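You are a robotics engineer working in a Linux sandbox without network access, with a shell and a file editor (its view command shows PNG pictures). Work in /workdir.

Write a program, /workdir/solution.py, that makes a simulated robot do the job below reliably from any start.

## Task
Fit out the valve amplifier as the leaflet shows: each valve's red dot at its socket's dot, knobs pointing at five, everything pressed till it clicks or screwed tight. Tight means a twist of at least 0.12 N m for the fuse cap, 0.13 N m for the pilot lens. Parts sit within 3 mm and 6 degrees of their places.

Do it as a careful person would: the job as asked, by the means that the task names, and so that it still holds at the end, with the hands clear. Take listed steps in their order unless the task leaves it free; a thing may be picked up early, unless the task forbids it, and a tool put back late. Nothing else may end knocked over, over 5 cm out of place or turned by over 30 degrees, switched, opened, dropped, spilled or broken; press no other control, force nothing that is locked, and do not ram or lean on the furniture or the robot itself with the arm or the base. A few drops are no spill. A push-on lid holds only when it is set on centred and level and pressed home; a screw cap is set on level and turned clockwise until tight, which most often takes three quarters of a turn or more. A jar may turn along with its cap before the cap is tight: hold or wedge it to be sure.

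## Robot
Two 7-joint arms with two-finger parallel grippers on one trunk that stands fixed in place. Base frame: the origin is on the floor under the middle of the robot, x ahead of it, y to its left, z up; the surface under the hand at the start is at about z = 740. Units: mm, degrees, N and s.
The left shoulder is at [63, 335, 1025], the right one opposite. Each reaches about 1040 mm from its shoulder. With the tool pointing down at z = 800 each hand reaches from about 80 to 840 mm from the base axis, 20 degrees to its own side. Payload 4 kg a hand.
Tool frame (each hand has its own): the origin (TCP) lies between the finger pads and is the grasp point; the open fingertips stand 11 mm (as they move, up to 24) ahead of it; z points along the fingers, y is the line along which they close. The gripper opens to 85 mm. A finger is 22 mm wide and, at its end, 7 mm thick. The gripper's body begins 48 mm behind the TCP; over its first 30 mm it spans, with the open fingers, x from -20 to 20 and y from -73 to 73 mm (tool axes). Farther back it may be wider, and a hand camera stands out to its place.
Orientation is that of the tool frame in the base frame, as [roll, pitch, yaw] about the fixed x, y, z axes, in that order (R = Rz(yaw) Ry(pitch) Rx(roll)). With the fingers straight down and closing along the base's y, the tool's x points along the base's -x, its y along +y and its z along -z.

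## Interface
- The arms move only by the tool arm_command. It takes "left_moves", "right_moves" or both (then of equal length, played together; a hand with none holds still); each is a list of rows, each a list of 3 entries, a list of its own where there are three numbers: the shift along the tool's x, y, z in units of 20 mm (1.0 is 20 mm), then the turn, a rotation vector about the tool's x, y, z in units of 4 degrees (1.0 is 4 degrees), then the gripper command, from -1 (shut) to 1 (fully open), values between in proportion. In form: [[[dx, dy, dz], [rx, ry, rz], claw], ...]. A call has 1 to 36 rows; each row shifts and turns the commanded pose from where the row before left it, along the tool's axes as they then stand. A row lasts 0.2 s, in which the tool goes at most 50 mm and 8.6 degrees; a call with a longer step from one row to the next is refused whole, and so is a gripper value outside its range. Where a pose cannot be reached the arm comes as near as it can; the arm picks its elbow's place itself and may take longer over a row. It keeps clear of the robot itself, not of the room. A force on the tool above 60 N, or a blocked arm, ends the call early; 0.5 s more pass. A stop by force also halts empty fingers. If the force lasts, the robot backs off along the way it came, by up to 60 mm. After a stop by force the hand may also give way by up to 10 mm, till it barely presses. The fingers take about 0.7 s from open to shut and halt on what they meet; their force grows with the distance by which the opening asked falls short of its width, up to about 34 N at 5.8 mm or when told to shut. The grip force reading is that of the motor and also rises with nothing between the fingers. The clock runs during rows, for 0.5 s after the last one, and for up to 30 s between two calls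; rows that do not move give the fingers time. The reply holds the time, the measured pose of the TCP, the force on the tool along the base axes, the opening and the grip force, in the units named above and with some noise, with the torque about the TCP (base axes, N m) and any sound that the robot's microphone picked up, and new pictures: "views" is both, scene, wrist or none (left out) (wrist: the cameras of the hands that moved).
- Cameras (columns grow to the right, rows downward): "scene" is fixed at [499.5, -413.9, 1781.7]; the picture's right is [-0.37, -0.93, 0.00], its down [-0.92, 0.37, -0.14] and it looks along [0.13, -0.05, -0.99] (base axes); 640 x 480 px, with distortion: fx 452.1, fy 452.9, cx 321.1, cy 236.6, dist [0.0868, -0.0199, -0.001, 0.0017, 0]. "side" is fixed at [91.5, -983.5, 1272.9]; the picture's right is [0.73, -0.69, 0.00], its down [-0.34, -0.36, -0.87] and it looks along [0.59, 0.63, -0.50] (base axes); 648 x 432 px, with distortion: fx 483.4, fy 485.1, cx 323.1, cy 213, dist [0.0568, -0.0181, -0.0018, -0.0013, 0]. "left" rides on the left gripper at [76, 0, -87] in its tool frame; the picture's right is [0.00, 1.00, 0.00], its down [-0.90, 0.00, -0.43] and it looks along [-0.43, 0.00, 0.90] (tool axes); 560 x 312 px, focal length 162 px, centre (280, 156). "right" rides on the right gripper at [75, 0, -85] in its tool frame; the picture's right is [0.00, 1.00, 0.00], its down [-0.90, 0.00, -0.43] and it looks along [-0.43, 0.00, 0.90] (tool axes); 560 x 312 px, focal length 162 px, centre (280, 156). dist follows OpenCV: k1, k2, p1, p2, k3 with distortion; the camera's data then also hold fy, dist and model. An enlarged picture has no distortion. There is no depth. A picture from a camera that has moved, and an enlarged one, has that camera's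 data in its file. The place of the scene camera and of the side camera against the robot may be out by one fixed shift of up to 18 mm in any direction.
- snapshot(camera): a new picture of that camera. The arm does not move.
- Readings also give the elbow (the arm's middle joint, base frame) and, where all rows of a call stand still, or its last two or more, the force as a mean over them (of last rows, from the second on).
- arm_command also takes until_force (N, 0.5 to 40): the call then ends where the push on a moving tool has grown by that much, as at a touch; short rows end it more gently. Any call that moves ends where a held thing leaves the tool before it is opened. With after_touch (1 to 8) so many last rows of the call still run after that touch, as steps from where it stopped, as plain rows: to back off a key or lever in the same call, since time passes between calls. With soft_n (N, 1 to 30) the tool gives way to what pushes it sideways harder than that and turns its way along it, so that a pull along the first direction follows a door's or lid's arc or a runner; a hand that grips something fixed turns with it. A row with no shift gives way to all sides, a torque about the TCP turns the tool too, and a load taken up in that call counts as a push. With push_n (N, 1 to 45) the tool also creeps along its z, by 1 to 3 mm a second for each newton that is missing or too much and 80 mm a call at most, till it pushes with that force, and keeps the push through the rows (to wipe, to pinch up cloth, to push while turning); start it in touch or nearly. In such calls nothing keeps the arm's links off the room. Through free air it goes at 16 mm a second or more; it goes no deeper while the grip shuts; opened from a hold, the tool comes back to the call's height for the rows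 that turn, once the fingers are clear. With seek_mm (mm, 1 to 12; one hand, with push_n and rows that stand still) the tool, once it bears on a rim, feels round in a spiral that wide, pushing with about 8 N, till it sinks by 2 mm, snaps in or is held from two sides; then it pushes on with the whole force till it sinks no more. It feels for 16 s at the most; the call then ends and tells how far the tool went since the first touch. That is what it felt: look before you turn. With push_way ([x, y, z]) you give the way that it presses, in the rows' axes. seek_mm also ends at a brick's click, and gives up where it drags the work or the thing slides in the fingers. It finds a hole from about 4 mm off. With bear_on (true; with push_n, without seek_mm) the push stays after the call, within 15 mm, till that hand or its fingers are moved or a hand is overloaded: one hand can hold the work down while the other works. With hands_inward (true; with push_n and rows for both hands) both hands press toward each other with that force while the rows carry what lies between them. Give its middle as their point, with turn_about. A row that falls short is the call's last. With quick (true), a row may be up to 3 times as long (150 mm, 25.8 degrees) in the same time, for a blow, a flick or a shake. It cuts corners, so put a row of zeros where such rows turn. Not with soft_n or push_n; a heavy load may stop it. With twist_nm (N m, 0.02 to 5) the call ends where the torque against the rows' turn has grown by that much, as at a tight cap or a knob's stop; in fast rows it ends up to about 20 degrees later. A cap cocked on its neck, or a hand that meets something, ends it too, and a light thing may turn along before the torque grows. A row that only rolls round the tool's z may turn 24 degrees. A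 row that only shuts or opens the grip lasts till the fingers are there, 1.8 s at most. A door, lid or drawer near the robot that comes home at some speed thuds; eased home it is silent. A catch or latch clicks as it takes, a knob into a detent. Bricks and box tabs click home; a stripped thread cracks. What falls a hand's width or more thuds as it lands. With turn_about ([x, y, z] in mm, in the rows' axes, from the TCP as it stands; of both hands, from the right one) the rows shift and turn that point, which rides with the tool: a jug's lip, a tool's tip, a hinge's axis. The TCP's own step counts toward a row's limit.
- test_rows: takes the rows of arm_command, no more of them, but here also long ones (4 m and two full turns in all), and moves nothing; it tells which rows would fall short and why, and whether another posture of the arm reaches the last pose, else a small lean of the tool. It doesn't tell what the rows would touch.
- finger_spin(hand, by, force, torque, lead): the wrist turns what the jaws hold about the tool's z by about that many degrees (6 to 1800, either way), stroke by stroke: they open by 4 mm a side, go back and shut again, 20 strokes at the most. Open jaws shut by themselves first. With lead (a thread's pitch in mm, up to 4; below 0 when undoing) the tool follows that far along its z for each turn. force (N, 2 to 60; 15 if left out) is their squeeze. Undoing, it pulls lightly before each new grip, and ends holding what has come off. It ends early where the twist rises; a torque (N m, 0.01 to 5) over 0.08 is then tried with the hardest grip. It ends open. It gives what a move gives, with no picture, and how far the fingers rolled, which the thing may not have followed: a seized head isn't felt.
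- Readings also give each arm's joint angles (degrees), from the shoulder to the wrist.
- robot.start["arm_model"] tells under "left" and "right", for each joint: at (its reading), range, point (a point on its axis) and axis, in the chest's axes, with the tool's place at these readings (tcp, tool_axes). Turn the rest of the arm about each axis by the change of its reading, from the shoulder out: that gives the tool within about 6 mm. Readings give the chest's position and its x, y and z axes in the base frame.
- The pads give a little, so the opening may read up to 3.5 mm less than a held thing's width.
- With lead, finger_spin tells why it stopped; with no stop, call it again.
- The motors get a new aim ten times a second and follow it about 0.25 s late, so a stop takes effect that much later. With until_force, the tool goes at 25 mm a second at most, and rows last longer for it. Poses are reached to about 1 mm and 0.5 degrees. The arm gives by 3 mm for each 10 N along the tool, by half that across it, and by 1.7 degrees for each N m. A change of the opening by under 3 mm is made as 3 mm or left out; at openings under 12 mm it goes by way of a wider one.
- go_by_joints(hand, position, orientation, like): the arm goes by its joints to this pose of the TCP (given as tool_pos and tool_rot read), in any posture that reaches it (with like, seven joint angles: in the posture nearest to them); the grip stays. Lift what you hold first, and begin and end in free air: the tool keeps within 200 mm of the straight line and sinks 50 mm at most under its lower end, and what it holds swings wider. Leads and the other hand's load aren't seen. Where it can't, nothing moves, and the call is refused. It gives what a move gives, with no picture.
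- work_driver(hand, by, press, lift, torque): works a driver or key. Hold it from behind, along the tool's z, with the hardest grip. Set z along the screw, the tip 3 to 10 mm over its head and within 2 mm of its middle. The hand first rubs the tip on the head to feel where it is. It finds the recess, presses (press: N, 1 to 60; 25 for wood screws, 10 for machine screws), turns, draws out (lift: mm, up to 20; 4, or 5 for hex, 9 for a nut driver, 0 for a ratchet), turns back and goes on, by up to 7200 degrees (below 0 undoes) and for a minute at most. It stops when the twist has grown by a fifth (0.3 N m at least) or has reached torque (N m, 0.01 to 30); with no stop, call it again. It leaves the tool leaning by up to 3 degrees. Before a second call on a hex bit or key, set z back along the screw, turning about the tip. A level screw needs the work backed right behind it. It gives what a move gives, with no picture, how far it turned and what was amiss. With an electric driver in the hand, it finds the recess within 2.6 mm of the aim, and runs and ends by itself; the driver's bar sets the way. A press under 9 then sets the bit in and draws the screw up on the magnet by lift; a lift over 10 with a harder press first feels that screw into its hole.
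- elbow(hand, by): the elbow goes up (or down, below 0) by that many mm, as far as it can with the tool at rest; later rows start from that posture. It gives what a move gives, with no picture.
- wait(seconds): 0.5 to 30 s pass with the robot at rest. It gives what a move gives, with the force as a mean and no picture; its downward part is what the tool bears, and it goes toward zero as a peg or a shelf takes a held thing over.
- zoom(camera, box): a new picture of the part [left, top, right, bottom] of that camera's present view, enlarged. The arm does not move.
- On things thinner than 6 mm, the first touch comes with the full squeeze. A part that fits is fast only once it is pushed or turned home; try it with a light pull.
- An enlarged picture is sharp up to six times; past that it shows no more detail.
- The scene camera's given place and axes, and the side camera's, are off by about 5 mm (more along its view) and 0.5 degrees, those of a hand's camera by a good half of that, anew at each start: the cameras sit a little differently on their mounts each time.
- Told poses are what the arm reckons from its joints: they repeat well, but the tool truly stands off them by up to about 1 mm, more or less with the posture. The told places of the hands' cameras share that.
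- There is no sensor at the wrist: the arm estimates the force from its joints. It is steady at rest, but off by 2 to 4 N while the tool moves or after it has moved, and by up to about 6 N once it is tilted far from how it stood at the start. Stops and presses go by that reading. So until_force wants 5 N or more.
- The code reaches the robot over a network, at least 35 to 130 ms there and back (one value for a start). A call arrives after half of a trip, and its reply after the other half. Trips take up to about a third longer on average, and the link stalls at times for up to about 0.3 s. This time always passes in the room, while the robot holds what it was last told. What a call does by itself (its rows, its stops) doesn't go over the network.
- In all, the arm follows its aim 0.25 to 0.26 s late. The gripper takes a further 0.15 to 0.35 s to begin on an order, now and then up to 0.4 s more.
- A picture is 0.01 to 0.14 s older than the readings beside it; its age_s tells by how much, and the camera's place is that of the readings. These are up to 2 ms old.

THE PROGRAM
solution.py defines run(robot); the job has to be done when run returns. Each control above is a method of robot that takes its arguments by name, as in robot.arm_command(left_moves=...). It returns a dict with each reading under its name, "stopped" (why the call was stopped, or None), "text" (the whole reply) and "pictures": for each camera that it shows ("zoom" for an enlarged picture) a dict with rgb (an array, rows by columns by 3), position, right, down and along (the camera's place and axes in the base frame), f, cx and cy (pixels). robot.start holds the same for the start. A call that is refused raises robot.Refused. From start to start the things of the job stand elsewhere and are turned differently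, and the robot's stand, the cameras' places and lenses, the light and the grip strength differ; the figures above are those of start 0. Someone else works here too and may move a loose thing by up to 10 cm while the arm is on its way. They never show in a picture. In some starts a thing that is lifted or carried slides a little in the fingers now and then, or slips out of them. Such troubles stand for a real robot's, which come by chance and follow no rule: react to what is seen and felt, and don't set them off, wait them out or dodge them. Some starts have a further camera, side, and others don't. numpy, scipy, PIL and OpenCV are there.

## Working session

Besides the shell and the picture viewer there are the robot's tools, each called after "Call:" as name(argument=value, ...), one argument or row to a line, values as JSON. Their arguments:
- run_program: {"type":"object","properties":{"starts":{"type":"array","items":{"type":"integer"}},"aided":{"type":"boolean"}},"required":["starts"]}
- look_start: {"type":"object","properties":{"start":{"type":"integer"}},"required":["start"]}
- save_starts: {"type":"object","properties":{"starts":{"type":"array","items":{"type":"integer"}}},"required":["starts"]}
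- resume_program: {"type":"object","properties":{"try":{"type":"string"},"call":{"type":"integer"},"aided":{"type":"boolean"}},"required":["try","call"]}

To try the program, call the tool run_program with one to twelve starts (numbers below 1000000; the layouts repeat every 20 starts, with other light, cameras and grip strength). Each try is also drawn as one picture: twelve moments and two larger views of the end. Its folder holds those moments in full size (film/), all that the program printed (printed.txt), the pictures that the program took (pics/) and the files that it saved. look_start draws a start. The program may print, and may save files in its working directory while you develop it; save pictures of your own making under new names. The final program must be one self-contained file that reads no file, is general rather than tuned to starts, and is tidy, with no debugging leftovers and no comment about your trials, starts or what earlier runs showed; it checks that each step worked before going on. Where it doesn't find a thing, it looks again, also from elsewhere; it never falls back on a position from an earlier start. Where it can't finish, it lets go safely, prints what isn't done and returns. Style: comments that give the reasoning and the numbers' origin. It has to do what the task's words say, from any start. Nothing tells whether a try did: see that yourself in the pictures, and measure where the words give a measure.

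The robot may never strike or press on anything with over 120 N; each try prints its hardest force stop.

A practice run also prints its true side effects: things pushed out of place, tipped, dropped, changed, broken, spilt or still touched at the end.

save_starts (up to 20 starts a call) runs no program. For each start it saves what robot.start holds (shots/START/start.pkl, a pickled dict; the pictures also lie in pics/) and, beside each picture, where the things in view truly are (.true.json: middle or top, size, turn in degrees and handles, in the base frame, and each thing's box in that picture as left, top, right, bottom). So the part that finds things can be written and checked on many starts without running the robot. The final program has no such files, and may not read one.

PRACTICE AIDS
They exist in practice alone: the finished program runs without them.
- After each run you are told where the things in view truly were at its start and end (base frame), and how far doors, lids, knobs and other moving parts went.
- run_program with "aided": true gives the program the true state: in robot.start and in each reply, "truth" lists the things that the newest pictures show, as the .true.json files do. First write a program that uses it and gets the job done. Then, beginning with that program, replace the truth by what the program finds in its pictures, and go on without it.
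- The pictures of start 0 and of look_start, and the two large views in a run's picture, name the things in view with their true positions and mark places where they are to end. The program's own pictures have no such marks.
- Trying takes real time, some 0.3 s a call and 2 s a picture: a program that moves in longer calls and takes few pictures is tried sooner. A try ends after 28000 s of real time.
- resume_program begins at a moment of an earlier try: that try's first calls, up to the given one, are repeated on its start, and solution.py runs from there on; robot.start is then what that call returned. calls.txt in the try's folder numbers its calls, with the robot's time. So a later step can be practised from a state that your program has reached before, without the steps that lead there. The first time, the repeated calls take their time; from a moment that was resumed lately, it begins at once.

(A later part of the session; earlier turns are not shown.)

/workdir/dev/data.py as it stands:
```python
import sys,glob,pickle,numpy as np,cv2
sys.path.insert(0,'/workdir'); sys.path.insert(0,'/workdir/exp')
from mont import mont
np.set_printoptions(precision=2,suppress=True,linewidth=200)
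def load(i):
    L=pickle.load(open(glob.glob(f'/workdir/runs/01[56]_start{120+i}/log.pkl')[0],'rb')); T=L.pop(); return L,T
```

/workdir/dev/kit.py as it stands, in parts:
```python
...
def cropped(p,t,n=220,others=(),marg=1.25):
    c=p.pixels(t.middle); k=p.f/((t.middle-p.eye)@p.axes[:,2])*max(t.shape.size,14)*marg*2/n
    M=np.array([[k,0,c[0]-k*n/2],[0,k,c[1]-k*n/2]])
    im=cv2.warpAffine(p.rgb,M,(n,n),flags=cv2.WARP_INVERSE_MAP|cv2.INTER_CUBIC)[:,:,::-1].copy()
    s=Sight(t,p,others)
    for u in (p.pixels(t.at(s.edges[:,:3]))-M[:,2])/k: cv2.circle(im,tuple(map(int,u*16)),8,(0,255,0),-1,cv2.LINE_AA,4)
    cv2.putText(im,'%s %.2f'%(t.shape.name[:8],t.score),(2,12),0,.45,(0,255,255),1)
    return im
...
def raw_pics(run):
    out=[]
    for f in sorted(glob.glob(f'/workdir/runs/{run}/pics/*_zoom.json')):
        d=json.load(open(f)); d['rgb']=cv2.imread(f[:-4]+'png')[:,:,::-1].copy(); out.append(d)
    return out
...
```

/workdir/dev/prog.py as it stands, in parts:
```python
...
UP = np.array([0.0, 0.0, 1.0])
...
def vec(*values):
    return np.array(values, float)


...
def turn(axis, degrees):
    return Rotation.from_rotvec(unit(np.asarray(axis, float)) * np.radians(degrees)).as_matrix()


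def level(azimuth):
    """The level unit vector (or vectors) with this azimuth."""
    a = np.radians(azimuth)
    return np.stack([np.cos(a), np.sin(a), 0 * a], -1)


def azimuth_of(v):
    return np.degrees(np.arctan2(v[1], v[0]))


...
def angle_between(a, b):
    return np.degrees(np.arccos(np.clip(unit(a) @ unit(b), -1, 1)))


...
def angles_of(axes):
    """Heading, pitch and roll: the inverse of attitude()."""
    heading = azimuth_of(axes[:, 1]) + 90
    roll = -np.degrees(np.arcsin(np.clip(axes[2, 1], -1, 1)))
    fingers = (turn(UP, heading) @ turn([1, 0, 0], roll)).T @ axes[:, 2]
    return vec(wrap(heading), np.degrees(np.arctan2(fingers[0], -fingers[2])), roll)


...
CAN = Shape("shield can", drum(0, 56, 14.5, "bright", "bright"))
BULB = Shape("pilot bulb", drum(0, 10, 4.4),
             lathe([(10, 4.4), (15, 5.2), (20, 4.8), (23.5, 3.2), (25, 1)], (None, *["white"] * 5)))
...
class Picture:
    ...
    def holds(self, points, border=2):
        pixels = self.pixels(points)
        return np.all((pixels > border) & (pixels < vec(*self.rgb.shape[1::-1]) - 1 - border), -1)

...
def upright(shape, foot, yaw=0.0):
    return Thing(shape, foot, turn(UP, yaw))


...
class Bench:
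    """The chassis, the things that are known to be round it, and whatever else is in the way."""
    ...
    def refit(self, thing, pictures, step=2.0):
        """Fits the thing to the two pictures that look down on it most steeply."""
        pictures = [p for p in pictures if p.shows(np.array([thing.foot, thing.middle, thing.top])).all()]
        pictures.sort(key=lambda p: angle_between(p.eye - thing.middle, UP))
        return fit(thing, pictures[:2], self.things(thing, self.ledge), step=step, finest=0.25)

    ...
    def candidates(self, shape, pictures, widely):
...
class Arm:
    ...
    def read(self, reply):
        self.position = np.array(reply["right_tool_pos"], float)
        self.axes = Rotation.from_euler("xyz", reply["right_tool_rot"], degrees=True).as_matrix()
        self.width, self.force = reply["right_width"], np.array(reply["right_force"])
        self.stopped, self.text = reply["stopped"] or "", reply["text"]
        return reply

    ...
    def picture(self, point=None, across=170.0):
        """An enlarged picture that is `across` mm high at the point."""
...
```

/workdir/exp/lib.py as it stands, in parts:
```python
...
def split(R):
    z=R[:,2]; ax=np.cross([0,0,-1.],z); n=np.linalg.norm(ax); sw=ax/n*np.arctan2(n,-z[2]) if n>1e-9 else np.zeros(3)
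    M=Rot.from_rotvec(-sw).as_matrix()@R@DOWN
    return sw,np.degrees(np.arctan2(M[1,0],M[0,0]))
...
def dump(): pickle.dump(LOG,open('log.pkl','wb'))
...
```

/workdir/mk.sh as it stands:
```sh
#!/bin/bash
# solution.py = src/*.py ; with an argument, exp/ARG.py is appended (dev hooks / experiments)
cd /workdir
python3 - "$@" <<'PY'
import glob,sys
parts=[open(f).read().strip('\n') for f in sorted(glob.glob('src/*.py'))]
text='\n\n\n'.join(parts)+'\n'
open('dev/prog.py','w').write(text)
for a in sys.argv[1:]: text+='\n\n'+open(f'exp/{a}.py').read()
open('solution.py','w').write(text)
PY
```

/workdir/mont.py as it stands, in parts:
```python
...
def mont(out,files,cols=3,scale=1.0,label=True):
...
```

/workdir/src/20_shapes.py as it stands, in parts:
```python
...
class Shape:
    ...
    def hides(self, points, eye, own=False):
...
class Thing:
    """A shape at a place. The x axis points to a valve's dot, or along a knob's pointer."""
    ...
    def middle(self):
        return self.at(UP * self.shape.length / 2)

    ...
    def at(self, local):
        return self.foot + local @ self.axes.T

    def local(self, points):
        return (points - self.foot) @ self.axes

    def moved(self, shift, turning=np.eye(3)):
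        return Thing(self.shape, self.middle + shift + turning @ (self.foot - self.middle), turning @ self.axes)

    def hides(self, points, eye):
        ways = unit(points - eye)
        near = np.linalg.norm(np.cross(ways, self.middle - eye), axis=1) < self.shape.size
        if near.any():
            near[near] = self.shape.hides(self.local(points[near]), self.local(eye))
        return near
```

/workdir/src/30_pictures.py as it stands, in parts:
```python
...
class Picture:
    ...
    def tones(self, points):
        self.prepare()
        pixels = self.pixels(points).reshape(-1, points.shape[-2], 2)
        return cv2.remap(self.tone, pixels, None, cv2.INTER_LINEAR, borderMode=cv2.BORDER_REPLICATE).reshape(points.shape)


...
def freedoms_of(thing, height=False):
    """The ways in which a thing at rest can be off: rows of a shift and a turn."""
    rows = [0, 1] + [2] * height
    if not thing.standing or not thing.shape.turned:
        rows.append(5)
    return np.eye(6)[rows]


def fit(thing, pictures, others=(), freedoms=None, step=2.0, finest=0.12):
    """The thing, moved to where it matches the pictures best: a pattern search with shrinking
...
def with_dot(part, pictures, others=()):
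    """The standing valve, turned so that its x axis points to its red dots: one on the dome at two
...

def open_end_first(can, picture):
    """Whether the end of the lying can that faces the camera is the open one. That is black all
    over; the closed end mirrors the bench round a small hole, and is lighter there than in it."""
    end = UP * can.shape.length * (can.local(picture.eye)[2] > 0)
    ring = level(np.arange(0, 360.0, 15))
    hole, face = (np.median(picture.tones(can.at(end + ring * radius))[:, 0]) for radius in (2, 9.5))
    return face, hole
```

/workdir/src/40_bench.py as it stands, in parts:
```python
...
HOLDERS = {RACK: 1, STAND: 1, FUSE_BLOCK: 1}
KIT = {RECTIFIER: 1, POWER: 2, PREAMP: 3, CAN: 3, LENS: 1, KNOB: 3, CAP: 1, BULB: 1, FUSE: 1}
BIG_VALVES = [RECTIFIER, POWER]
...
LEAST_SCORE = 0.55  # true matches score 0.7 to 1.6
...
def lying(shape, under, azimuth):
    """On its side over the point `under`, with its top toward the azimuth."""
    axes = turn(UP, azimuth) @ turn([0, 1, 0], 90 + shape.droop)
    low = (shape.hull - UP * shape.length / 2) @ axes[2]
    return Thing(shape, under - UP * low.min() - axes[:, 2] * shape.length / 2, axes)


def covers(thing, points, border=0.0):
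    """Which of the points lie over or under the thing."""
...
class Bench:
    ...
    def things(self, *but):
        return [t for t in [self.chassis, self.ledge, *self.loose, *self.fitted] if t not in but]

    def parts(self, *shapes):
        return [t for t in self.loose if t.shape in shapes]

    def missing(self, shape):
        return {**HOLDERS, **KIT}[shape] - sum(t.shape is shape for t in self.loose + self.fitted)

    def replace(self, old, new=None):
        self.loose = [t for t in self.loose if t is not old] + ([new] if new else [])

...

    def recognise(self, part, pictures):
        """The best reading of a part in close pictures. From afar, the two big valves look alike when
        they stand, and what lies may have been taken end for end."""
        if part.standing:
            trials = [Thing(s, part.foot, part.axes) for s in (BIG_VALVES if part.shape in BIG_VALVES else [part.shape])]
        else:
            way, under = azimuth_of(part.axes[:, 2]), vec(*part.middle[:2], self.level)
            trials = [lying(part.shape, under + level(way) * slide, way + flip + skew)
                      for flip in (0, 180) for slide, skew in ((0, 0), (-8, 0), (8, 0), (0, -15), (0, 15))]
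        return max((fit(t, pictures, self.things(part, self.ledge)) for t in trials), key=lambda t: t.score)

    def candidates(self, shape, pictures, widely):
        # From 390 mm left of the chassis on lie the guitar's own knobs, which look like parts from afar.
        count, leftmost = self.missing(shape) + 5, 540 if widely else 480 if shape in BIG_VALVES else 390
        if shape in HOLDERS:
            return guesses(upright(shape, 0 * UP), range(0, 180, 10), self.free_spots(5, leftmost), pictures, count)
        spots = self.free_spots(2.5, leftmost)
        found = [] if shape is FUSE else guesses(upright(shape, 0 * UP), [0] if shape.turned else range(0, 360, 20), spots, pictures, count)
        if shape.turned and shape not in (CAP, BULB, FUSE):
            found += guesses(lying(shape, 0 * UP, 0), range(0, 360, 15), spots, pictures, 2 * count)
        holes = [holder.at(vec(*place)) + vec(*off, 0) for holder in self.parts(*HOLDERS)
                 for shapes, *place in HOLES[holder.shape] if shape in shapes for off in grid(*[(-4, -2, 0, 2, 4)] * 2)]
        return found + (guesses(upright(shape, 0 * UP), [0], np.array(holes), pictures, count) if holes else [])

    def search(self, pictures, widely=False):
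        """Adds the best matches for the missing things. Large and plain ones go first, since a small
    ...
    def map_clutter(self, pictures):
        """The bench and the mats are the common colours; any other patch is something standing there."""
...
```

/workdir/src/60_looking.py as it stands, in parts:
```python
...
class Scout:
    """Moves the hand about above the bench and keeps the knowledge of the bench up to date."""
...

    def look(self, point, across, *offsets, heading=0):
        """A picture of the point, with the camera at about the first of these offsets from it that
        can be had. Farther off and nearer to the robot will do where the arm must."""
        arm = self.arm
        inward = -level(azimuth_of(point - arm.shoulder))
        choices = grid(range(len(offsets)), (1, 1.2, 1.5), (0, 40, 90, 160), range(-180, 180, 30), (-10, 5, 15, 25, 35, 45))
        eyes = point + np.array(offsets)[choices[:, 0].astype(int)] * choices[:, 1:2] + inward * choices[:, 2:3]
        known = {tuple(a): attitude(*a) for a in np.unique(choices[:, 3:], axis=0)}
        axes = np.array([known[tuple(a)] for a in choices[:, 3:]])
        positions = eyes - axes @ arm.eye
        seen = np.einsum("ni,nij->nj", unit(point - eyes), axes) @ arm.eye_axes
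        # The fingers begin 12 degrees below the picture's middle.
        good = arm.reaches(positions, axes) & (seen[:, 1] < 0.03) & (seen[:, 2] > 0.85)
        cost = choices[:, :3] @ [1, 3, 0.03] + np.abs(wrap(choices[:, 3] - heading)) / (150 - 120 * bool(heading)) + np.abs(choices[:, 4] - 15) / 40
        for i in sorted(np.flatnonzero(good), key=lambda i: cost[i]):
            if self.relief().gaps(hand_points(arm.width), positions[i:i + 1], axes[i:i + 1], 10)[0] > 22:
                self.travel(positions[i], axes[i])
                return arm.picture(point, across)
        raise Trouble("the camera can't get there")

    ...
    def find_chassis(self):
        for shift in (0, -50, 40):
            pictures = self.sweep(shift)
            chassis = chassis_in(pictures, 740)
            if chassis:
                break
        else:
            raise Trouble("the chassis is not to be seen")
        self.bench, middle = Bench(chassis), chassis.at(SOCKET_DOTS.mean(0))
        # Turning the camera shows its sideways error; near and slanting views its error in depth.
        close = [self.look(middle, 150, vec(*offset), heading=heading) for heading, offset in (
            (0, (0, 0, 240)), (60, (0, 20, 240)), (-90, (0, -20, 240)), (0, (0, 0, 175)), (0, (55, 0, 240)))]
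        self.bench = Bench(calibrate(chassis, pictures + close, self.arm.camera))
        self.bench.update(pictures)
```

```bash
cd /workdir && python3 - <<'E'
s=open('src/30_pictures.py').read()
i=s.index('def open_end_first')
s=s[:i]+'''def lid_likeness(can, picture):
    """How much the end of the lying can that faces the camera looks like the closed one. That
    mirrors the bench round a small dark hole; the open end is dark all over."""
    end = UP * can.shape.length * (can.local(picture.eye)[2] > can.shape.length / 2)
    ring = level(np.arange(0, 360.0, 15))
    hole, face = (np.median(picture.tones(can.at(end + ring * radius))[:, 0]) for radius in (2, 9.5))
    return 2 * face - hole
'''
open('src/30_pictures.py','w').write(s)

s=open('src/40_bench.py').read()
a=s.index('    def recognise'); b=s.index('    def candidates')
s=s[:a]+'''    def recognise(self, part, pictures):
        """The best reading of a part in close pictures. From afar the two big valves look alike, and
        what lies may have been taken end for end, or may be propped up on something."""
        shapes, others = BIG_VALVES if part.shape in BIG_VALVES else [part.shape], self.things(part, self.ledge)
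        if part.standing:
            return max((fit(Thing(s, part.foot, part.axes), pictures, others) for s in shapes), key=lambda t: t.score)
        way, under = azimuth_of(part.axes[:, 2]), vec(*part.middle[:2], self.ground(part.middle))
        trials = [lying(shape, under + level(way) * slide, way + flip + skew) for shape in shapes
                  for flip in (0, 180) for slide, skew in ((0, 0), (-8, 0), (8, 0), (0, -15), (0, 15))]
        flat = fit(max((fit(t, pictures[:1], others, finest=0.5) for t in trials), key=lambda t: t.score), pictures, others, step=1)
        propped = fit(flat, pictures, others, np.r_[freedoms_of(flat, True), [[0, 0, 0, *flat.axes[:, 1]]]])
        return propped if propped.score > flat.score + 0.15 and propped.middle[2] > flat.middle[2] + 2 else flat

    def ground(self, point):
        """The height of what a part would lie on there."""
        return max([self.level] + [t.foot[2] + t.shape.solids[0].corners[:, 2].max()
                                   for t in [self.chassis, *self.parts(*HOLDERS)] if covers(t, point[None], -5)[0]])

'''+s[b:]
open('src/40_bench.py','w').write(s)

s=open('src/60_looking.py').read()
s=s.replace('''        self.bench.update(pictures)
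''','''        return pictures

    def close_look(self, thing, azimuths=()):
        """A close picture from straight above, or at a slant from the first azimuth with a clear view."""
        points = thing.at(UP * np.linspace(0.2, 1, 5)[:, None] * thing.shape.length)
        offsets = [level(a) * 140 + UP * (150 + thing.shape.length * thing.standing / 2) for a in azimuths]
        offsets.sort(key=lambda o: sum(t.hides(points, thing.middle + o).sum() for t in self.bench.things(thing)))
        above = UP * (190 + thing.shape.length * thing.standing / 2)
        return self.look(thing.middle, max(2.4 * thing.shape.size, 80), *offsets or [above])

    def examine(self, part):
        """What close pictures make of a part: None if it isn't there."""
        way = azimuth_of(self.arm.shoulder - part.middle if part.standing else part.axes[:, 2])
        if part.shape is CAN and not part.standing:
            slants = [[way], [way + 180]]
        else:
            slants = [way + vec(90, -90, 45, -45, 135, -135)] if part.shape.dot else []
        views = [self.close_look(part, azimuths) for azimuths in [[], *slants]]
        found = self.bench.recognise(part, views[:1] if part.shape is CAN else views)
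        if found.score < LEAST_SCORE:
            return None
        score = found.score
        if part.shape is CAN and not part.standing:
            lid = max(views[1:], key=lambda view: lid_likeness(found, view))
            found = found.moved(0, turn(UP, 180 * (found.local(lid.eye)[2] < CAN.length / 2)))
        if found.shape.dot and found.standing:
            found = with_dot(found, views, self.bench.things(part))
        if found:
            found.score, found.views = score, views
        return found

    def take_stock(self, pictures, widely=False):
        """Finds what is missing in the pictures and checks each find from close by. A wrong find
        may have stood in the way of a right one, so the search is then made anew."""
        bench = self.bench
        for _ in range(8):
            bench.loose = [t for t in bench.loose if t.views or t.shape not in KIT]
            bench.search(pictures, widely)
            for part in [t for t in bench.parts(*KIT) if not t.views]:
                found = self.examine(part)
                bench.replace(part, found)
                if not found:
                    bench.mistaken.append(part)
                elif found.shape is not part.shape:
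                    rivals = [t for t in bench.parts(found.shape) if t.views]
                    if len(rivals) + sum(t.shape is found.shape for t in bench.fitted) > KIT[found.shape]:
                        bench.mistaken.append(part)
                        bench.replace(min(rivals, key=lambda t: t.score))
                if not found or found.shape is not part.shape:
                    break
            else:
                break
        bench.loose, bench.mistaken = [t for t in bench.loose if t.views or t.shape not in KIT], []
        bench.map_clutter(pictures)
''')
open('src/60_looking.py','w').write(s)
E
cat > exp/dev.py <<'E'
import pickle,time,os,sys,traceback,io
np.set_printoptions(precision=1,suppress=True,linewidth=220)
T0=time.time()
def say(*a): print('%4d %3d'%(time.time()-T0,DEV.calls),*a,file=open('log.txt','a'))
SHAPES={v.name:v for v in list(globals().values()) if isinstance(v,Shape)}
class Pk(pickle.Pickler):
    def persistent_id(s,o):
        if isinstance(o,Shape) and SHAPES.get(o.name) is o: return o.name
        if isinstance(o,Rb): return '#robot'
        if isinstance(o,Relief): return '#none'
    def reducer_override(s,o):
        if type(o).__module__==Thing.__module__ and not isinstance(o,(type,tuple)) and hasattr(o,'__dict__') and not callable(o):
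            d=dict(o.__dict__)
            if isinstance(o,Picture): d['layers']=None; d.pop('tone',None)
            if 'reliefs' in d: d['reliefs']={}
            return (eval,('__import__("builtins").DEVNEW("%s")'%type(o).__name__,),d)
        return NotImplemented
class Un(pickle.Unpickler):
    def persistent_load(s,k): return DEV if k=='#robot' else None if k=='#none' else SHAPES[k]
import builtins; builtins.DEVNEW=lambda n:object.__new__(globals()[n])
def save(o,name):
    with open(name,'wb') as f: Pk(f).dump(o)
def restore(name): return Un(open(name,'rb')).load()
class Rb:
    calls=0; truth=[]; pics=0; verbose=False
    def __init__(s,robot): s.robot=robot; s.start=robot.start
    def __getattr__(s,n):
        f=getattr(s.robot,n)
        if not callable(f) or isinstance(f,type): return f
        def g(**k):
            r=f(**k); s.calls+=1
            if r.get('truth'): s.truth=r['truth']
            if 'right_tool_pos' in r:
                extra=[l for l in r['text'].split('\n') if not l.startswith(('left_','right_','clock','chest','right joints allow','left joints allow','truth'))]
                opts={a:b for a,b in k.items() if a not in('right_moves','left_moves','views','push_way','like')}
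                if s.verbose or opts or r['stopped'] or 'heard' in r['text']:
                    say('     ',n[:6],opts,np.array(r['right_tool_pos']),'F',np.array(r['right_force']),'w',r['right_width'],[e[:110] for e in extra if e])
            return r
        return g
DEV=Rb.__new__(Rb)
def desc(t):
    if t is None: return None
    s='%s %s %s s%.2f'%(t.shape.name,t.middle,'yaw%.1f'%t.yaw if t.standing else 'L%.0f'%azimuth_of(t.axes[:,2]),t.score)
    T=[x for x in DEV.truth if np.linalg.norm(vec(*x['centre'])-t.middle)<15]
    return s+''.join(' [T %s %s y%s t%s]'%(x['name'],x['centre'],x['yaw'],x['tilt']) for x in T)
def show(x):
    if isinstance(x,Thing): return desc(x)
    if isinstance(x,Picture): return 'pic'
    if isinstance(x,Shape): return x.name
    if isinstance(x,(list,tuple)): return '('+', '.join(str(show(y)) for y in x[:8])+')'
    if isinstance(x,np.ndarray) and x.shape==(3,3): return 'A%s'%angles_of(x)
    if isinstance(x,np.ndarray) and x.size>12: return 'arr'
    if isinstance(x,float): return '%.2f'%x
    return x
def trace(cls,*names):
    for n in names:
        def mk(f,n):
            def g(self,*a,**k):
                say('>',n,*map(show,a))
                try: r=f(self,*a,**k)
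                except Trouble as e: say('!',n,e); raise
                if r is not None: say('<',n,show(r))
                return r
            return g
        if hasattr(cls,n): setattr(cls,n,mk(getattr(cls,n),n))
def park(robot):
    s=robot.start; R=Rotation.from_euler('xyz',s['left_tool_rot'],degrees=True).as_matrix()
    robot.arm_command(left_moves=[[list(map(float,R.T@(vec(380,480,1080)-s['left_tool_pos'])/16/20)),[0,0,0],1]]*16,views='none')
E
cat > exp/e15.py <<'E'
trace(Scout,'examine')
def run(robot):
    DEV.__init__(robot); say(os.getcwd(),os.path.exists('/workdir/mk.sh')); park(DEV)
    J=Scout(DEV); P=J.find_chassis(); say(J.arm.camera.error,J.bench.chassis.foot,J.bench.chassis.yaw)
    J.take_stock(P); say([s.name for s in {**HOLDERS,**KIT} if J.bench.missing(s)],[desc(t) for t in J.bench.parts(*HOLDERS)])
    save((J,P),'ck_%d.pkl'%DEV.calls)
E
./mk.sh dev e15
```

```text
(no output)
```

Call:
run_program(
  starts=[161,162],
  aided=true,
)

```text
start 161: the program ran to its end; ended at 240 s after 112 calls; force stops 0; side effects: none; picture: runs/023_start161/film.png
truly, at the start (base frame, mm): pilot bulb middle [651.0, -696.0, 752.0], turned -67.0 degrees; guard rail middle [774.0, -175.0, 814.0], turned -16.0 degrees; guard rail middle [820.0, -188.0, 814.0], turned -16.0 degrees; rectifier valve middle [638.0, -114.0, 756.0], turned 64.0 degrees; power valve middle [610.0, -180.0, 798.0], turned -133.0 degrees; power valve middle [552.0, -131.0, 756.0], turned -87.0 degrees; preamp valve middle [709.0, -248.0, 750.0], turned -176.0 degrees; shield can middle [494.0, -375.0, 754.0], turned 112.0 degrees; preamp valve middle [608.0, -236.0, 782.0], turned -48.0 degrees; shield can middle [579.0, -353.0, 754.0], turned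 -51.0 degrees; preamp valve middle [495.0, -206.0, 750.0], turned 176.0 degrees; shield can middle [475.0, -612.0, 754.0], turned 8.0 degrees; pointer knob middle [569.0, -486.0, 750.0], turned -54.0 degrees; pointer knob middle [512.0, -532.0, 750.0], turned 108.0 degrees; pointer knob middle [599.0, -549.0, 750.0], turned 174.0 degrees; fuse cap middle [579.0, -416.0, 750.0], turned 121.0 degrees
truly, at the end (base frame, mm): glass fuse middle [605.0, -702.0, 760.0], turned -100.0 degrees; pilot bulb middle [651.0, -696.0, 752.0], turned -67.0 degrees; guard rail middle [774.0, -175.0, 814.0], turned -16.0 degrees; guard rail middle [820.0, -188.0, 814.0], turned -16.0 degrees; rectifier valve middle [638.0, -114.0, 756.0], turned 64.0 degrees; power valve middle [610.0, -180.0, 798.0], turned -133.0 degrees; power valve middle [552.0, -131.0, 756.0], turned -87.0 degrees; preamp valve middle [709.0, -248.0, 750.0], turned -176.0 degrees; shield can middle [494.0, -375.0, 754.0], turned 112.0 degrees; preamp valve middle [608.0, -236.0, 782.0], turned -48.0 degrees; shield can middle [579.0, -353.0, 754.0], turned -51.0 degrees; preamp valve middle [495.0, -206.0, 750.0], turned 176.0 degrees; shield can middle [475.0, -612.0, 754.0], turned 8.0 degrees; pointer knob middle [569.0, -486.0, 750.0], turned -54.0 degrees; pointer knob middle [512.0, -532.0, 750.0], turned 108.0 degrees; pointer knob middle [599.0, -549.0, 750.0], turned 174.0 degrees

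start 162: the program ran to its end; ended at 225 s after 104 calls; force stops 0; side effects: none; picture: runs/023_start162/film.png
truly, at the start (base frame, mm): pilot bulb middle [474.0, -681.0, 752.0], turned -28.0 degrees; guard rail middle [713.0, -211.0, 814.0], turned 5.0 degrees; guard rail middle [761.0, -206.0, 814.0], turned 5.0 degrees; rectifier valve middle [624.0, -153.0, 756.0], turned -86.0 degrees; power valve middle [562.0, -117.0, 756.0], turned -85.0 degrees; power valve middle [451.0, -189.0, 756.0], turned 147.0 degrees; preamp valve middle [592.0, -294.0, 750.0], turned 89.0 degrees; shield can middle [587.0, -435.0, 754.0], turned 130.0 degrees; preamp valve middle [562.0, -247.0, 782.0], turned -58.0 degrees; shield can middle [443.0, -420.0, 754.0], turned -44.0 degrees; preamp valve middle [484.0, -283.0, 750.0], turned -116.0 degrees; shield can middle [592.0, -508.0, 754.0], turned -20.0 degrees; pointer knob middle [492.0, -587.0, 750.0], turned -13.0 degrees; pointer knob middle [572.0, -609.0, 750.0], turned 114.0 degrees; pointer knob middle [415.0, -580.0, 750.0], turned -160.0 degrees; fuse cap middle [535.0, -533.0, 750.0], turned 94.0 degrees
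truly, at the end (base frame, mm): glass fuse middle [576.0, -702.0, 760.0], turned -81.0 degrees; pilot bulb middle [474.0, -681.0, 752.0], turned -28.0 degrees; guard rail middle [713.0, -211.0, 814.0], turned 5.0 degrees; guard rail middle [761.0, -206.0, 814.0], turned 5.0 degrees; rectifier valve middle [624.0, -153.0, 756.0], turned -86.0 degrees; power valve middle [562.0, -117.0, 756.0], turned -85.0 degrees; power valve middle [451.0, -189.0, 756.0], turned 147.0 degrees; preamp valve middle [592.0, -294.0, 750.0], turned 89.0 degrees; shield can middle [587.0, -435.0, 754.0], turned 130.0 degrees; preamp valve middle [562.0, -247.0, 782.0], turned -58.0 degrees; shield can middle [443.0, -420.0, 754.0], turned -44.0 degrees; preamp valve middle [484.0, -283.0, 750.0], turned -116.0 degrees; shield can middle [592.0, -508.0, 754.0], turned -20.0 degrees; pointer knob middle [492.0, -587.0, 750.0], turned -13.0 degrees; pointer knob middle [572.0, -609.0, 750.0], turned 114.0 degrees; pointer knob middle [415.0, -580.0, 750.0], turned -160.0 degrees
```

```bash
cd /workdir && for r in runs/023_*; do ls $r; grep -v '> exam' $r/log.txt | cut -c1-200; done; head -5 runs/023_start161/calls.txt | cut -c1-200; tail -2 runs/023_start161/calls.txt | cut -c1-200
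```

```text
calls.txt
ck_112.pkl
film
film.png
log.txt
pics
printed.txt
solution.py
   0   0 /workdir/runs/023_start161 True
  21  40 [-1.3 -4.5 12.4 -0.2  0.4 -0.1] [ 740.4 -488.8  774.8] 0.04281255639711963
  39  43 < examine pilot lens [ 799.  -781.4  730.8] L-21 s1.54
  40  45 < examine knob [ 599.7 -547.4  731.9] yaw-95.6 s1.61
  41  47 < examine knob [ 569.2 -485.3  731.9] yaw35.9 s1.59
  42  49 < examine knob [ 513.4 -531.   731.9] yaw-161.9 s1.50
  48  56 < examine shield can [ 578.9 -351.2  735.8] L129 s1.30
  54  62 < examine shield can [ 491.2 -374.7  735.8] L111 s1.32
  59  69 < examine shield can [ 475.3 -611.2  735.8] L-171 s1.05
  64  73 < examine rectifier valve [ 638.6 -115.   737.8] L143 s0.80
  67  78 < examine power valve [ 610.1 -178.7  779.2] yaw136.8 s0.75
  71  83 < examine power valve [ 550.5 -131.1  738.1] L0 s0.88
  75  87 < examine preamp valve [ 707.6 -246.7  732.1] L-91 s0.94
 100 104 < examine preamp valve [ 493.4 -204.4  732.1] L-95 s0.59
 107 108 < examine fuse cap [ 578.7 -415.   731.5] yaw0.0 s1.41
 108 110 < examine pilot bulb [ 651.6 -695.6  733.8] yaw0.0 s0.77
 109 112 < examine fuse [ 605.1 -701.3  741.3] yaw0.0 s1.65
 111 112 ['preamp valve'] ['valve rack [ 609.1 -205.4  732.3] yaw-2.5 s1.52', 'rail stand [ 796.9 -180.5  731.3] yaw163.8 s1.38', 'fuse block [ 599.8 -730.4  729.3] yaw79.8 s1.76']
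calls.txt
ck_104.pkl
film
film.png
log.txt
pics
printed.txt
solution.py
   0   0 /workdir/runs/023_start162 True
  21  40 [  2.3   4.4 -28.9  -0.3  -0.   -0. ] [ 739.8 -490.4  816.8] -0.05521595210808997
  38  43 < examine pilot lens [ 690.5 -872.2  772.8] L-136 s1.46
  40  45 < examine knob [ 572.  -609.3  773.9] yaw-156.3 s1.61
  41  47 < examine knob [ 414.4 -580.   773.9] yaw-69.3 s1.52
  42  49 < examine knob [ 491.9 -588.3  773.9] yaw77.4 s1.58
  47  56 < examine shield can [ 586.6 -435.7  777.8] L129 s1.48
  52  62 < examine shield can [ 591.6 -507.9  777.8] L-20 s1.50
  56  69 < examine shield can [ 442.8 -420.1  777.8] L-43 s1.34
  62  73 < examine rectifier valve [ 623.4 -154.1  779.8] L-6 s0.83
  68  77 < examine power valve [ 561.2 -117.4  780.1] L1 s0.87
  72  81 < examine power valve [ 450.1 -189.7  780.1] L59 s0.79
  78  87 < examine preamp valve [ 592.7 -294.5  774.1] L177 s0.74
  95 100 < examine fuse cap [ 534.5 -532.8  773.5] yaw0.0 s1.52
  96 102 < examine pilot bulb [ 474.1 -680.7  775.8] yaw0.0 s1.72
  97 104 < examine fuse [ 576.  -702.3  783.3] yaw0.0 s1.73
  99 104 ['preamp valve'] ['valve rack [ 569.3 -218.5  774.3] yaw166.5 s1.61', 'rail stand [ 736.8 -208.4  773.3] yaw5.1 s1.53', 'fuse block [ 580.5 -731.8  771.3] yaw98.4 s1.77']
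1 4.4 s arm_command
2 5.2 s arm_command
3 12.0 s arm_command
4 13.1 s arm_command
5 13.2 s zoom
111 239.5 s arm_command
112 239.7 s zoom
```

```bash
cd /workdir && python3 - <<'E'
s=open('src/60_looking.py').read()
s=s.replace('def look(self, point, across, *offsets, heading=0):','def look(self, point, across, *offsets, heading=0, pitch=15):')
s=s.replace("np.abs(choices[:, 4] - 15) / 40","np.abs(choices[:, 4] - pitch) / (40 - 30 * (pitch != 15))")
a=s.index('        # Turning the camera shows'); b=s.index('        self.bench = Bench(calibrate')
s=s[:a]+'''        # Turning the hand shows the camera's sideways error, tilting it the error in depth.
        close = [self.look(middle, 150, vec(*offset), heading=heading, pitch=pitch) for heading, pitch, offset in (
            (60, 15, (0, 20, 240)), (-90, 15, (0, -20, 240)), (0, 15, (0, 0, 175)), (0, 45, (-100, 0, 200)),
            (30, 45, (-80, -50, 200)), (0, -10, (55, 0, 200)), (180, 15, (-30, 0, 220)))]
'''+s[b:]
open('src/60_looking.py','w').write(s)
E
cat > exp/e15.py <<'E'
trace(Scout,'examine')
def run(robot):
    DEV.__init__(robot); park(DEV)
    _l=Scout.look
    def look(s,*a,**k):
        r=_l(s,*a,**k)
        if k: say(k,angles_of(s.arm.axes),r.eye)
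        return r
    Scout.look=look
    J=Scout(DEV); P=J.find_chassis(); say(J.arm.camera.error,J.bench.chassis.foot,J.bench.chassis.yaw)
    J.take_stock(P); say([s.name for s in {**HOLDERS,**KIT} if J.bench.missing(s)],[desc(t) for t in J.bench.parts(*HOLDERS)])
    save((J,P),'ck_%d.pkl'%DEV.calls)
E
./mk.sh dev e15
```

```text
(no output)
```

Call:
run_program(
  starts=[161,162],
)

```text
start 161: the program ran to its end; ended at 216 s after 108 calls; force stops 0; side effects: none; picture: runs/024_start161/film.png
truly, at the start (base frame, mm): pilot bulb middle [651.0, -696.0, 752.0], turned -67.0 degrees; guard rail middle [774.0, -175.0, 814.0], turned -16.0 degrees; guard rail middle [820.0, -188.0, 814.0], turned -16.0 degrees; rectifier valve middle [638.0, -114.0, 756.0], turned 64.0 degrees; power valve middle [610.0, -180.0, 798.0], turned -133.0 degrees; power valve middle [552.0, -131.0, 756.0], turned -87.0 degrees; preamp valve middle [709.0, -248.0, 750.0], turned -176.0 degrees; shield can middle [494.0, -375.0, 754.0], turned 112.0 degrees; preamp valve middle [608.0, -236.0, 782.0], turned -48.0 degrees; shield can middle [579.0, -353.0, 754.0], turned -51.0 degrees; preamp valve middle [495.0, -206.0, 750.0], turned 176.0 degrees; shield can middle [475.0, -612.0, 754.0], turned 8.0 degrees; pointer knob middle [569.0, -486.0, 750.0], turned -54.0 degrees; pointer knob middle [512.0, -532.0, 750.0], turned 108.0 degrees; pointer knob middle [599.0, -549.0, 750.0], turned 174.0 degrees; fuse cap middle [579.0, -416.0, 750.0], turned 121.0 degrees
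truly, at the end (base frame, mm): glass fuse middle [605.0, -702.0, 760.0], turned -100.0 degrees; pilot bulb middle [651.0, -696.0, 752.0], turned -67.0 degrees; guard rail middle [774.0, -175.0, 814.0], turned -16.0 degrees; guard rail middle [820.0, -188.0, 814.0], turned -16.0 degrees; rectifier valve middle [638.0, -114.0, 756.0], turned 64.0 degrees; power valve middle [610.0, -180.0, 798.0], turned -133.0 degrees; power valve middle [552.0, -131.0, 756.0], turned -87.0 degrees; preamp valve middle [709.0, -248.0, 750.0], turned -176.0 degrees; shield can middle [494.0, -375.0, 754.0], turned 112.0 degrees; preamp valve middle [608.0, -236.0, 782.0], turned -48.0 degrees; shield can middle [579.0, -353.0, 754.0], turned -51.0 degrees; preamp valve middle [495.0, -206.0, 750.0], turned 176.0 degrees; shield can middle [475.0, -612.0, 754.0], turned 8.0 degrees; pointer knob middle [569.0, -486.0, 750.0], turned -54.0 degrees; pointer knob middle [512.0, -532.0, 750.0], turned 108.0 degrees; pointer knob middle [599.0, -549.0, 750.0], turned 174.0 degrees

start 162: the program ran to its end; ended at 235 s after 110 calls; force stops 0; side effects: none; picture: runs/024_start162/film.png
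truly, at the start (base frame, mm): pilot bulb middle [474.0, -681.0, 752.0], turned -28.0 degrees; guard rail middle [713.0, -211.0, 814.0], turned 5.0 degrees; guard rail middle [761.0, -206.0, 814.0], turned 5.0 degrees; rectifier valve middle [624.0, -153.0, 756.0], turned -86.0 degrees; power valve middle [562.0, -117.0, 756.0], turned -85.0 degrees; power valve middle [451.0, -189.0, 756.0], turned 147.0 degrees; preamp valve middle [592.0, -294.0, 750.0], turned 89.0 degrees; shield can middle [587.0, -435.0, 754.0], turned 130.0 degrees; preamp valve middle [562.0, -247.0, 782.0], turned -58.0 degrees; shield can middle [443.0, -420.0, 754.0], turned -44.0 degrees; preamp valve middle [484.0, -283.0, 750.0], turned -116.0 degrees; shield can middle [592.0, -508.0, 754.0], turned -20.0 degrees; pointer knob middle [492.0, -587.0, 750.0], turned -13.0 degrees; pointer knob middle [572.0, -609.0, 750.0], turned 114.0 degrees; pointer knob middle [415.0, -580.0, 750.0], turned -160.0 degrees; fuse cap middle [535.0, -533.0, 750.0], turned 94.0 degrees
truly, at the end (base frame, mm): glass fuse middle [576.0, -702.0, 760.0], turned -81.0 degrees; pilot bulb middle [474.0, -681.0, 752.0], turned -28.0 degrees; guard rail middle [713.0, -211.0, 814.0], turned 5.0 degrees; guard rail middle [761.0, -206.0, 814.0], turned 5.0 degrees; rectifier valve middle [624.0, -153.0, 756.0], turned -86.0 degrees; power valve middle [562.0, -117.0, 756.0], turned -85.0 degrees; power valve middle [451.0, -189.0, 756.0], turned 147.0 degrees; preamp valve middle [592.0, -294.0, 750.0], turned 89.0 degrees; shield can middle [587.0, -435.0, 754.0], turned 130.0 degrees; preamp valve middle [562.0, -247.0, 782.0], turned -58.0 degrees; shield can middle [443.0, -420.0, 754.0], turned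 -44.0 degrees; preamp valve middle [484.0, -283.0, 750.0], turned -116.0 degrees; shield can middle [592.0, -508.0, 754.0], turned -20.0 degrees; pointer knob middle [492.0, -587.0, 750.0], turned -13.0 degrees; pointer knob middle [572.0, -609.0, 750.0], turned 114.0 degrees; pointer knob middle [415.0, -580.0, 750.0], turned -160.0 degrees
```

```bash
cd /workdir && for r in runs/024_*; do grep -v '> exam' $r/log.txt | cut -c1-200; done
```

```text
  17  31 {'heading': 60, 'pitch': 15} [60.  14.9  0. ] [ 740.8 -488.  1034. ]
  19  33 {'heading': -90, 'pitch': 15} [-89.7  14.9   0.4] [ 740.7 -528.  1033.8]
  20  36 {'heading': 0, 'pitch': 15} [ 0.  14.7  0.1] [ 741.5 -507.7  968.1]
  21  38 {'heading': 0, 'pitch': 45} [29.9 45.  -0.2] [ 639.7 -507.9  993.6]
  22  40 {'heading': 30, 'pitch': 45} [29.9 45.  -0.1] [ 660.2 -558.5  992.7]
  23  42 {'heading': 0, 'pitch': -10} [ 0.  -9.9 -0. ] [ 756.9 -498.2  993.4]
  25  44 {'heading': 180, 'pitch': 15} [-150.1  -10.    -0.2] [ 672.7 -498.7 1013.4]
  25  44 [-1.6 -1.5 -6.1 -0.4  0.5 -0. ] [ 740.4 -488.8  793.4] -0.007532144767354276
  48  48 < examine pilot lens [ 796.4 -780.3  749.4] L-18 s1.57
  49  50 < examine knob [ 599.6 -547.4  750.5] yaw-95.6 s1.64
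  50  52 < examine knob [ 569.2 -485.3  750.5] yaw35.6 s1.59
  51  54 < examine knob [ 513.1 -531.   750.5] yaw-161.9 s1.52
  56  61 < examine shield can [ 578.6 -351.4  754.4] L-51 s1.48
  62  67 < examine shield can [ 494.6 -374.5  754.4] L112 s1.38
  66  74 < examine shield can [ 475.2 -611.3  754.4] L8 s1.15
  70  78 < examine rectifier valve [ 639.  -113.8  756.4] L141 s1.10
  73  83 < examine power valve [ 610.1 -179.6  797.8] yaw133.7 s1.06
  79  88 < examine power valve [ 550.5 -130.5  756.7] L-1 s1.15
  84  93 < examine preamp valve [ 709.3 -246.8  750.7] L-88 s1.01
  88  98 < examine preamp valve [ 495.1 -204.5  750.7] L-94 s1.06
  90 103 < examine preamp valve [ 607.9 -235.   781.8] yaw-135.5 s0.88
  92 106 < examine fuse cap [ 578.9 -415.1  750.1] yaw0.0 s1.43
  93 108 < examine fuse [ 605.2 -701.   759.9] yaw0.0 s1.70
  95 108 ['pilot bulb'] ['valve rack [ 609.2 -205.6  750.9] yaw-2.5 s1.54', 'rail stand [ 796.9 -180.6  749.9] yaw163.6 s1.39', 'fuse block [ 599.6 -730.6  747.9] yaw79.8 s1.76']
  18  31 {'heading': 60, 'pitch': 15} [60.1 15.2  0.1] [ 741.2 -484.8 1033.9]
  20  33 {'heading': -90, 'pitch': 15} [-90.1  15.    0.2] [ 741.3 -523.7 1032.9]
  21  36 {'heading': 0, 'pitch': 15} [-0.2 15.  -0.2] [ 741.5 -504.7  968.9]
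  22  38 {'heading': 0, 'pitch': 45} [30.  45.   0.3] [ 641.6 -505.4  993.5]
  23  40 {'heading': 30, 'pitch': 45} [30.1 45.   0.4] [ 662.  -555.1  993.7]
  24  42 {'heading': 0, 'pitch': -10} [  0.  -10.1  -0.2] [ 758.4 -494.1  993.6]
  26  44 {'heading': 180, 'pitch': 15} [-149.8  -10.     0. ] [ 673.1 -494.8 1013.6]
  27  44 [ 2.5  0.2 -6.1 -0.2 -0.1 -0.1] [ 740.  -490.3  793.7] -0.02593655763675415
  47  47 < examine pilot lens [ 690.6 -872.   749.7] L-136 s1.39
  48  49 < examine knob [ 572.4 -608.9  750.8] yaw-155.9 s1.60
  49  51 < examine knob [ 414.8 -579.9  750.8] yaw-69.6 s1.51
  50  53 < examine knob [ 492.4 -588.1  750.8] yaw77.0 s1.54
  56  61 < examine shield can [ 586.7 -435.5  754.7] L128 s1.40
  60  67 < examine shield can [ 591.8 -507.7  754.7] L-20 s1.44
  64  74 < examine shield can [ 443.  -420.6  754.7] L-43 s1.27
  70  78 < examine rectifier valve [ 623.8 -153.7  756.7] L-6 s1.35
  75  82 < examine power valve [ 561.6 -118.   757. ] L1 s1.18
  80  87 < examine power valve [ 450.3 -189.7  757. ] L60 s1.07
  85  92 < examine preamp valve [ 592.5 -295.5  751. ] L177 s1.24
  89  97 < examine preamp valve [ 561.6 -247.   782.1] yaw-146.1 s0.88
  93 103 < examine preamp valve [ 483.4 -283.6  751. ] L-27 s1.06
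  96 106 < examine fuse cap [ 535.  -532.9  750.4] yaw0.0 s1.50
  97 108 < examine pilot bulb [ 474.5 -680.8  752.7] yaw0.0 s1.64
  98 110 < examine fuse [ 575.9 -702.4  760.2] yaw0.0 s1.72
 100 110 [] ['valve rack [ 569.7 -218.4  751.2] yaw166.4 s1.63', 'rail stand [ 737.2 -208.3  750.2] yaw5.3 s1.58', 'fuse block [ 580.7 -731.4  748.2] yaw98.7 s1.79']
```

```bash
cd /workdir/dev && cat >> kit.py <<'E'
import prog as _p
def ck(path):
    g=vars(_p); src=open('/workdir/exp/dev.py').read()
    if 'restore' not in g: exec(src,g)
    return g['restore'](glob.glob('/workdir/runs/'+path)[0])
E
cat > t18.py <<'E'
from kit import *
J,P=ck('024_start161/ck*'); B=J.bench
t=upright(BULB,vec(651.5,-695.6,B.level)); r=B.refit(t,P); print(r.score,r.middle)
print([(c.middle.round(),round(B.refit(c,P).score,2)) for c in B.candidates(BULB,P,False)])
ps=sorted([p for p in P if p.holds(t.middle)],key=lambda p:angle_between(p.eye-t.middle,UP))[:3]
Q=raw_pics('023_start161'); q=Picture(Q[-2],J.arm.camera)
mont('../v/a.png',[cropped(p,r) for p in ps+[q]],4)
for p in ps+[q]: print(p.tones(t.at(np.array([[[0,0,24.],[2,0,23],[0,2,23],[-3,0,21]]]))))
E
python3 t18.py
```

```text
1.3749625584484655 [ 651.2 -695.4  752.4]
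[(array([ 860., -161.,  752.]), np.float64(-0.8)), (array([ 858., -171.,  752.]), np.float64(-0.23)), (array([ 848., -206.,  752.]), np.float64(-0.62)), (array([ 855., -179.,  752.]), np.float64(-0.8)), (array([ 845., -214.,  752.]), np.float64(-0.9)), (array([ 853., -189.,  752.]), np.float64(-0.89))]
[[[ 0.1  0.  -0.1]
  [-0.1  0.  -0.1]
  [ 0.1  0.  -0. ]
  [ 0.2  0.  -0. ]]]
[[[ 0.2  0.  -0.1]
  [ 0.1  0.  -0.1]
  [ 0.3  0.  -0. ]
  [ 0.2  0.  -0. ]]]
[[[ 0.1  0.  -0.1]
  [-0.2  0.  -0.1]
  [ 0.1  0.  -0. ]
  [ 0.3  0.  -0. ]]]
[[[-0.1  0.  -0.1]
  [-0.3  0.  -0.1]
  [-0.1  0.  -0.1]
  [-0.   0.  -0.1]]]
```

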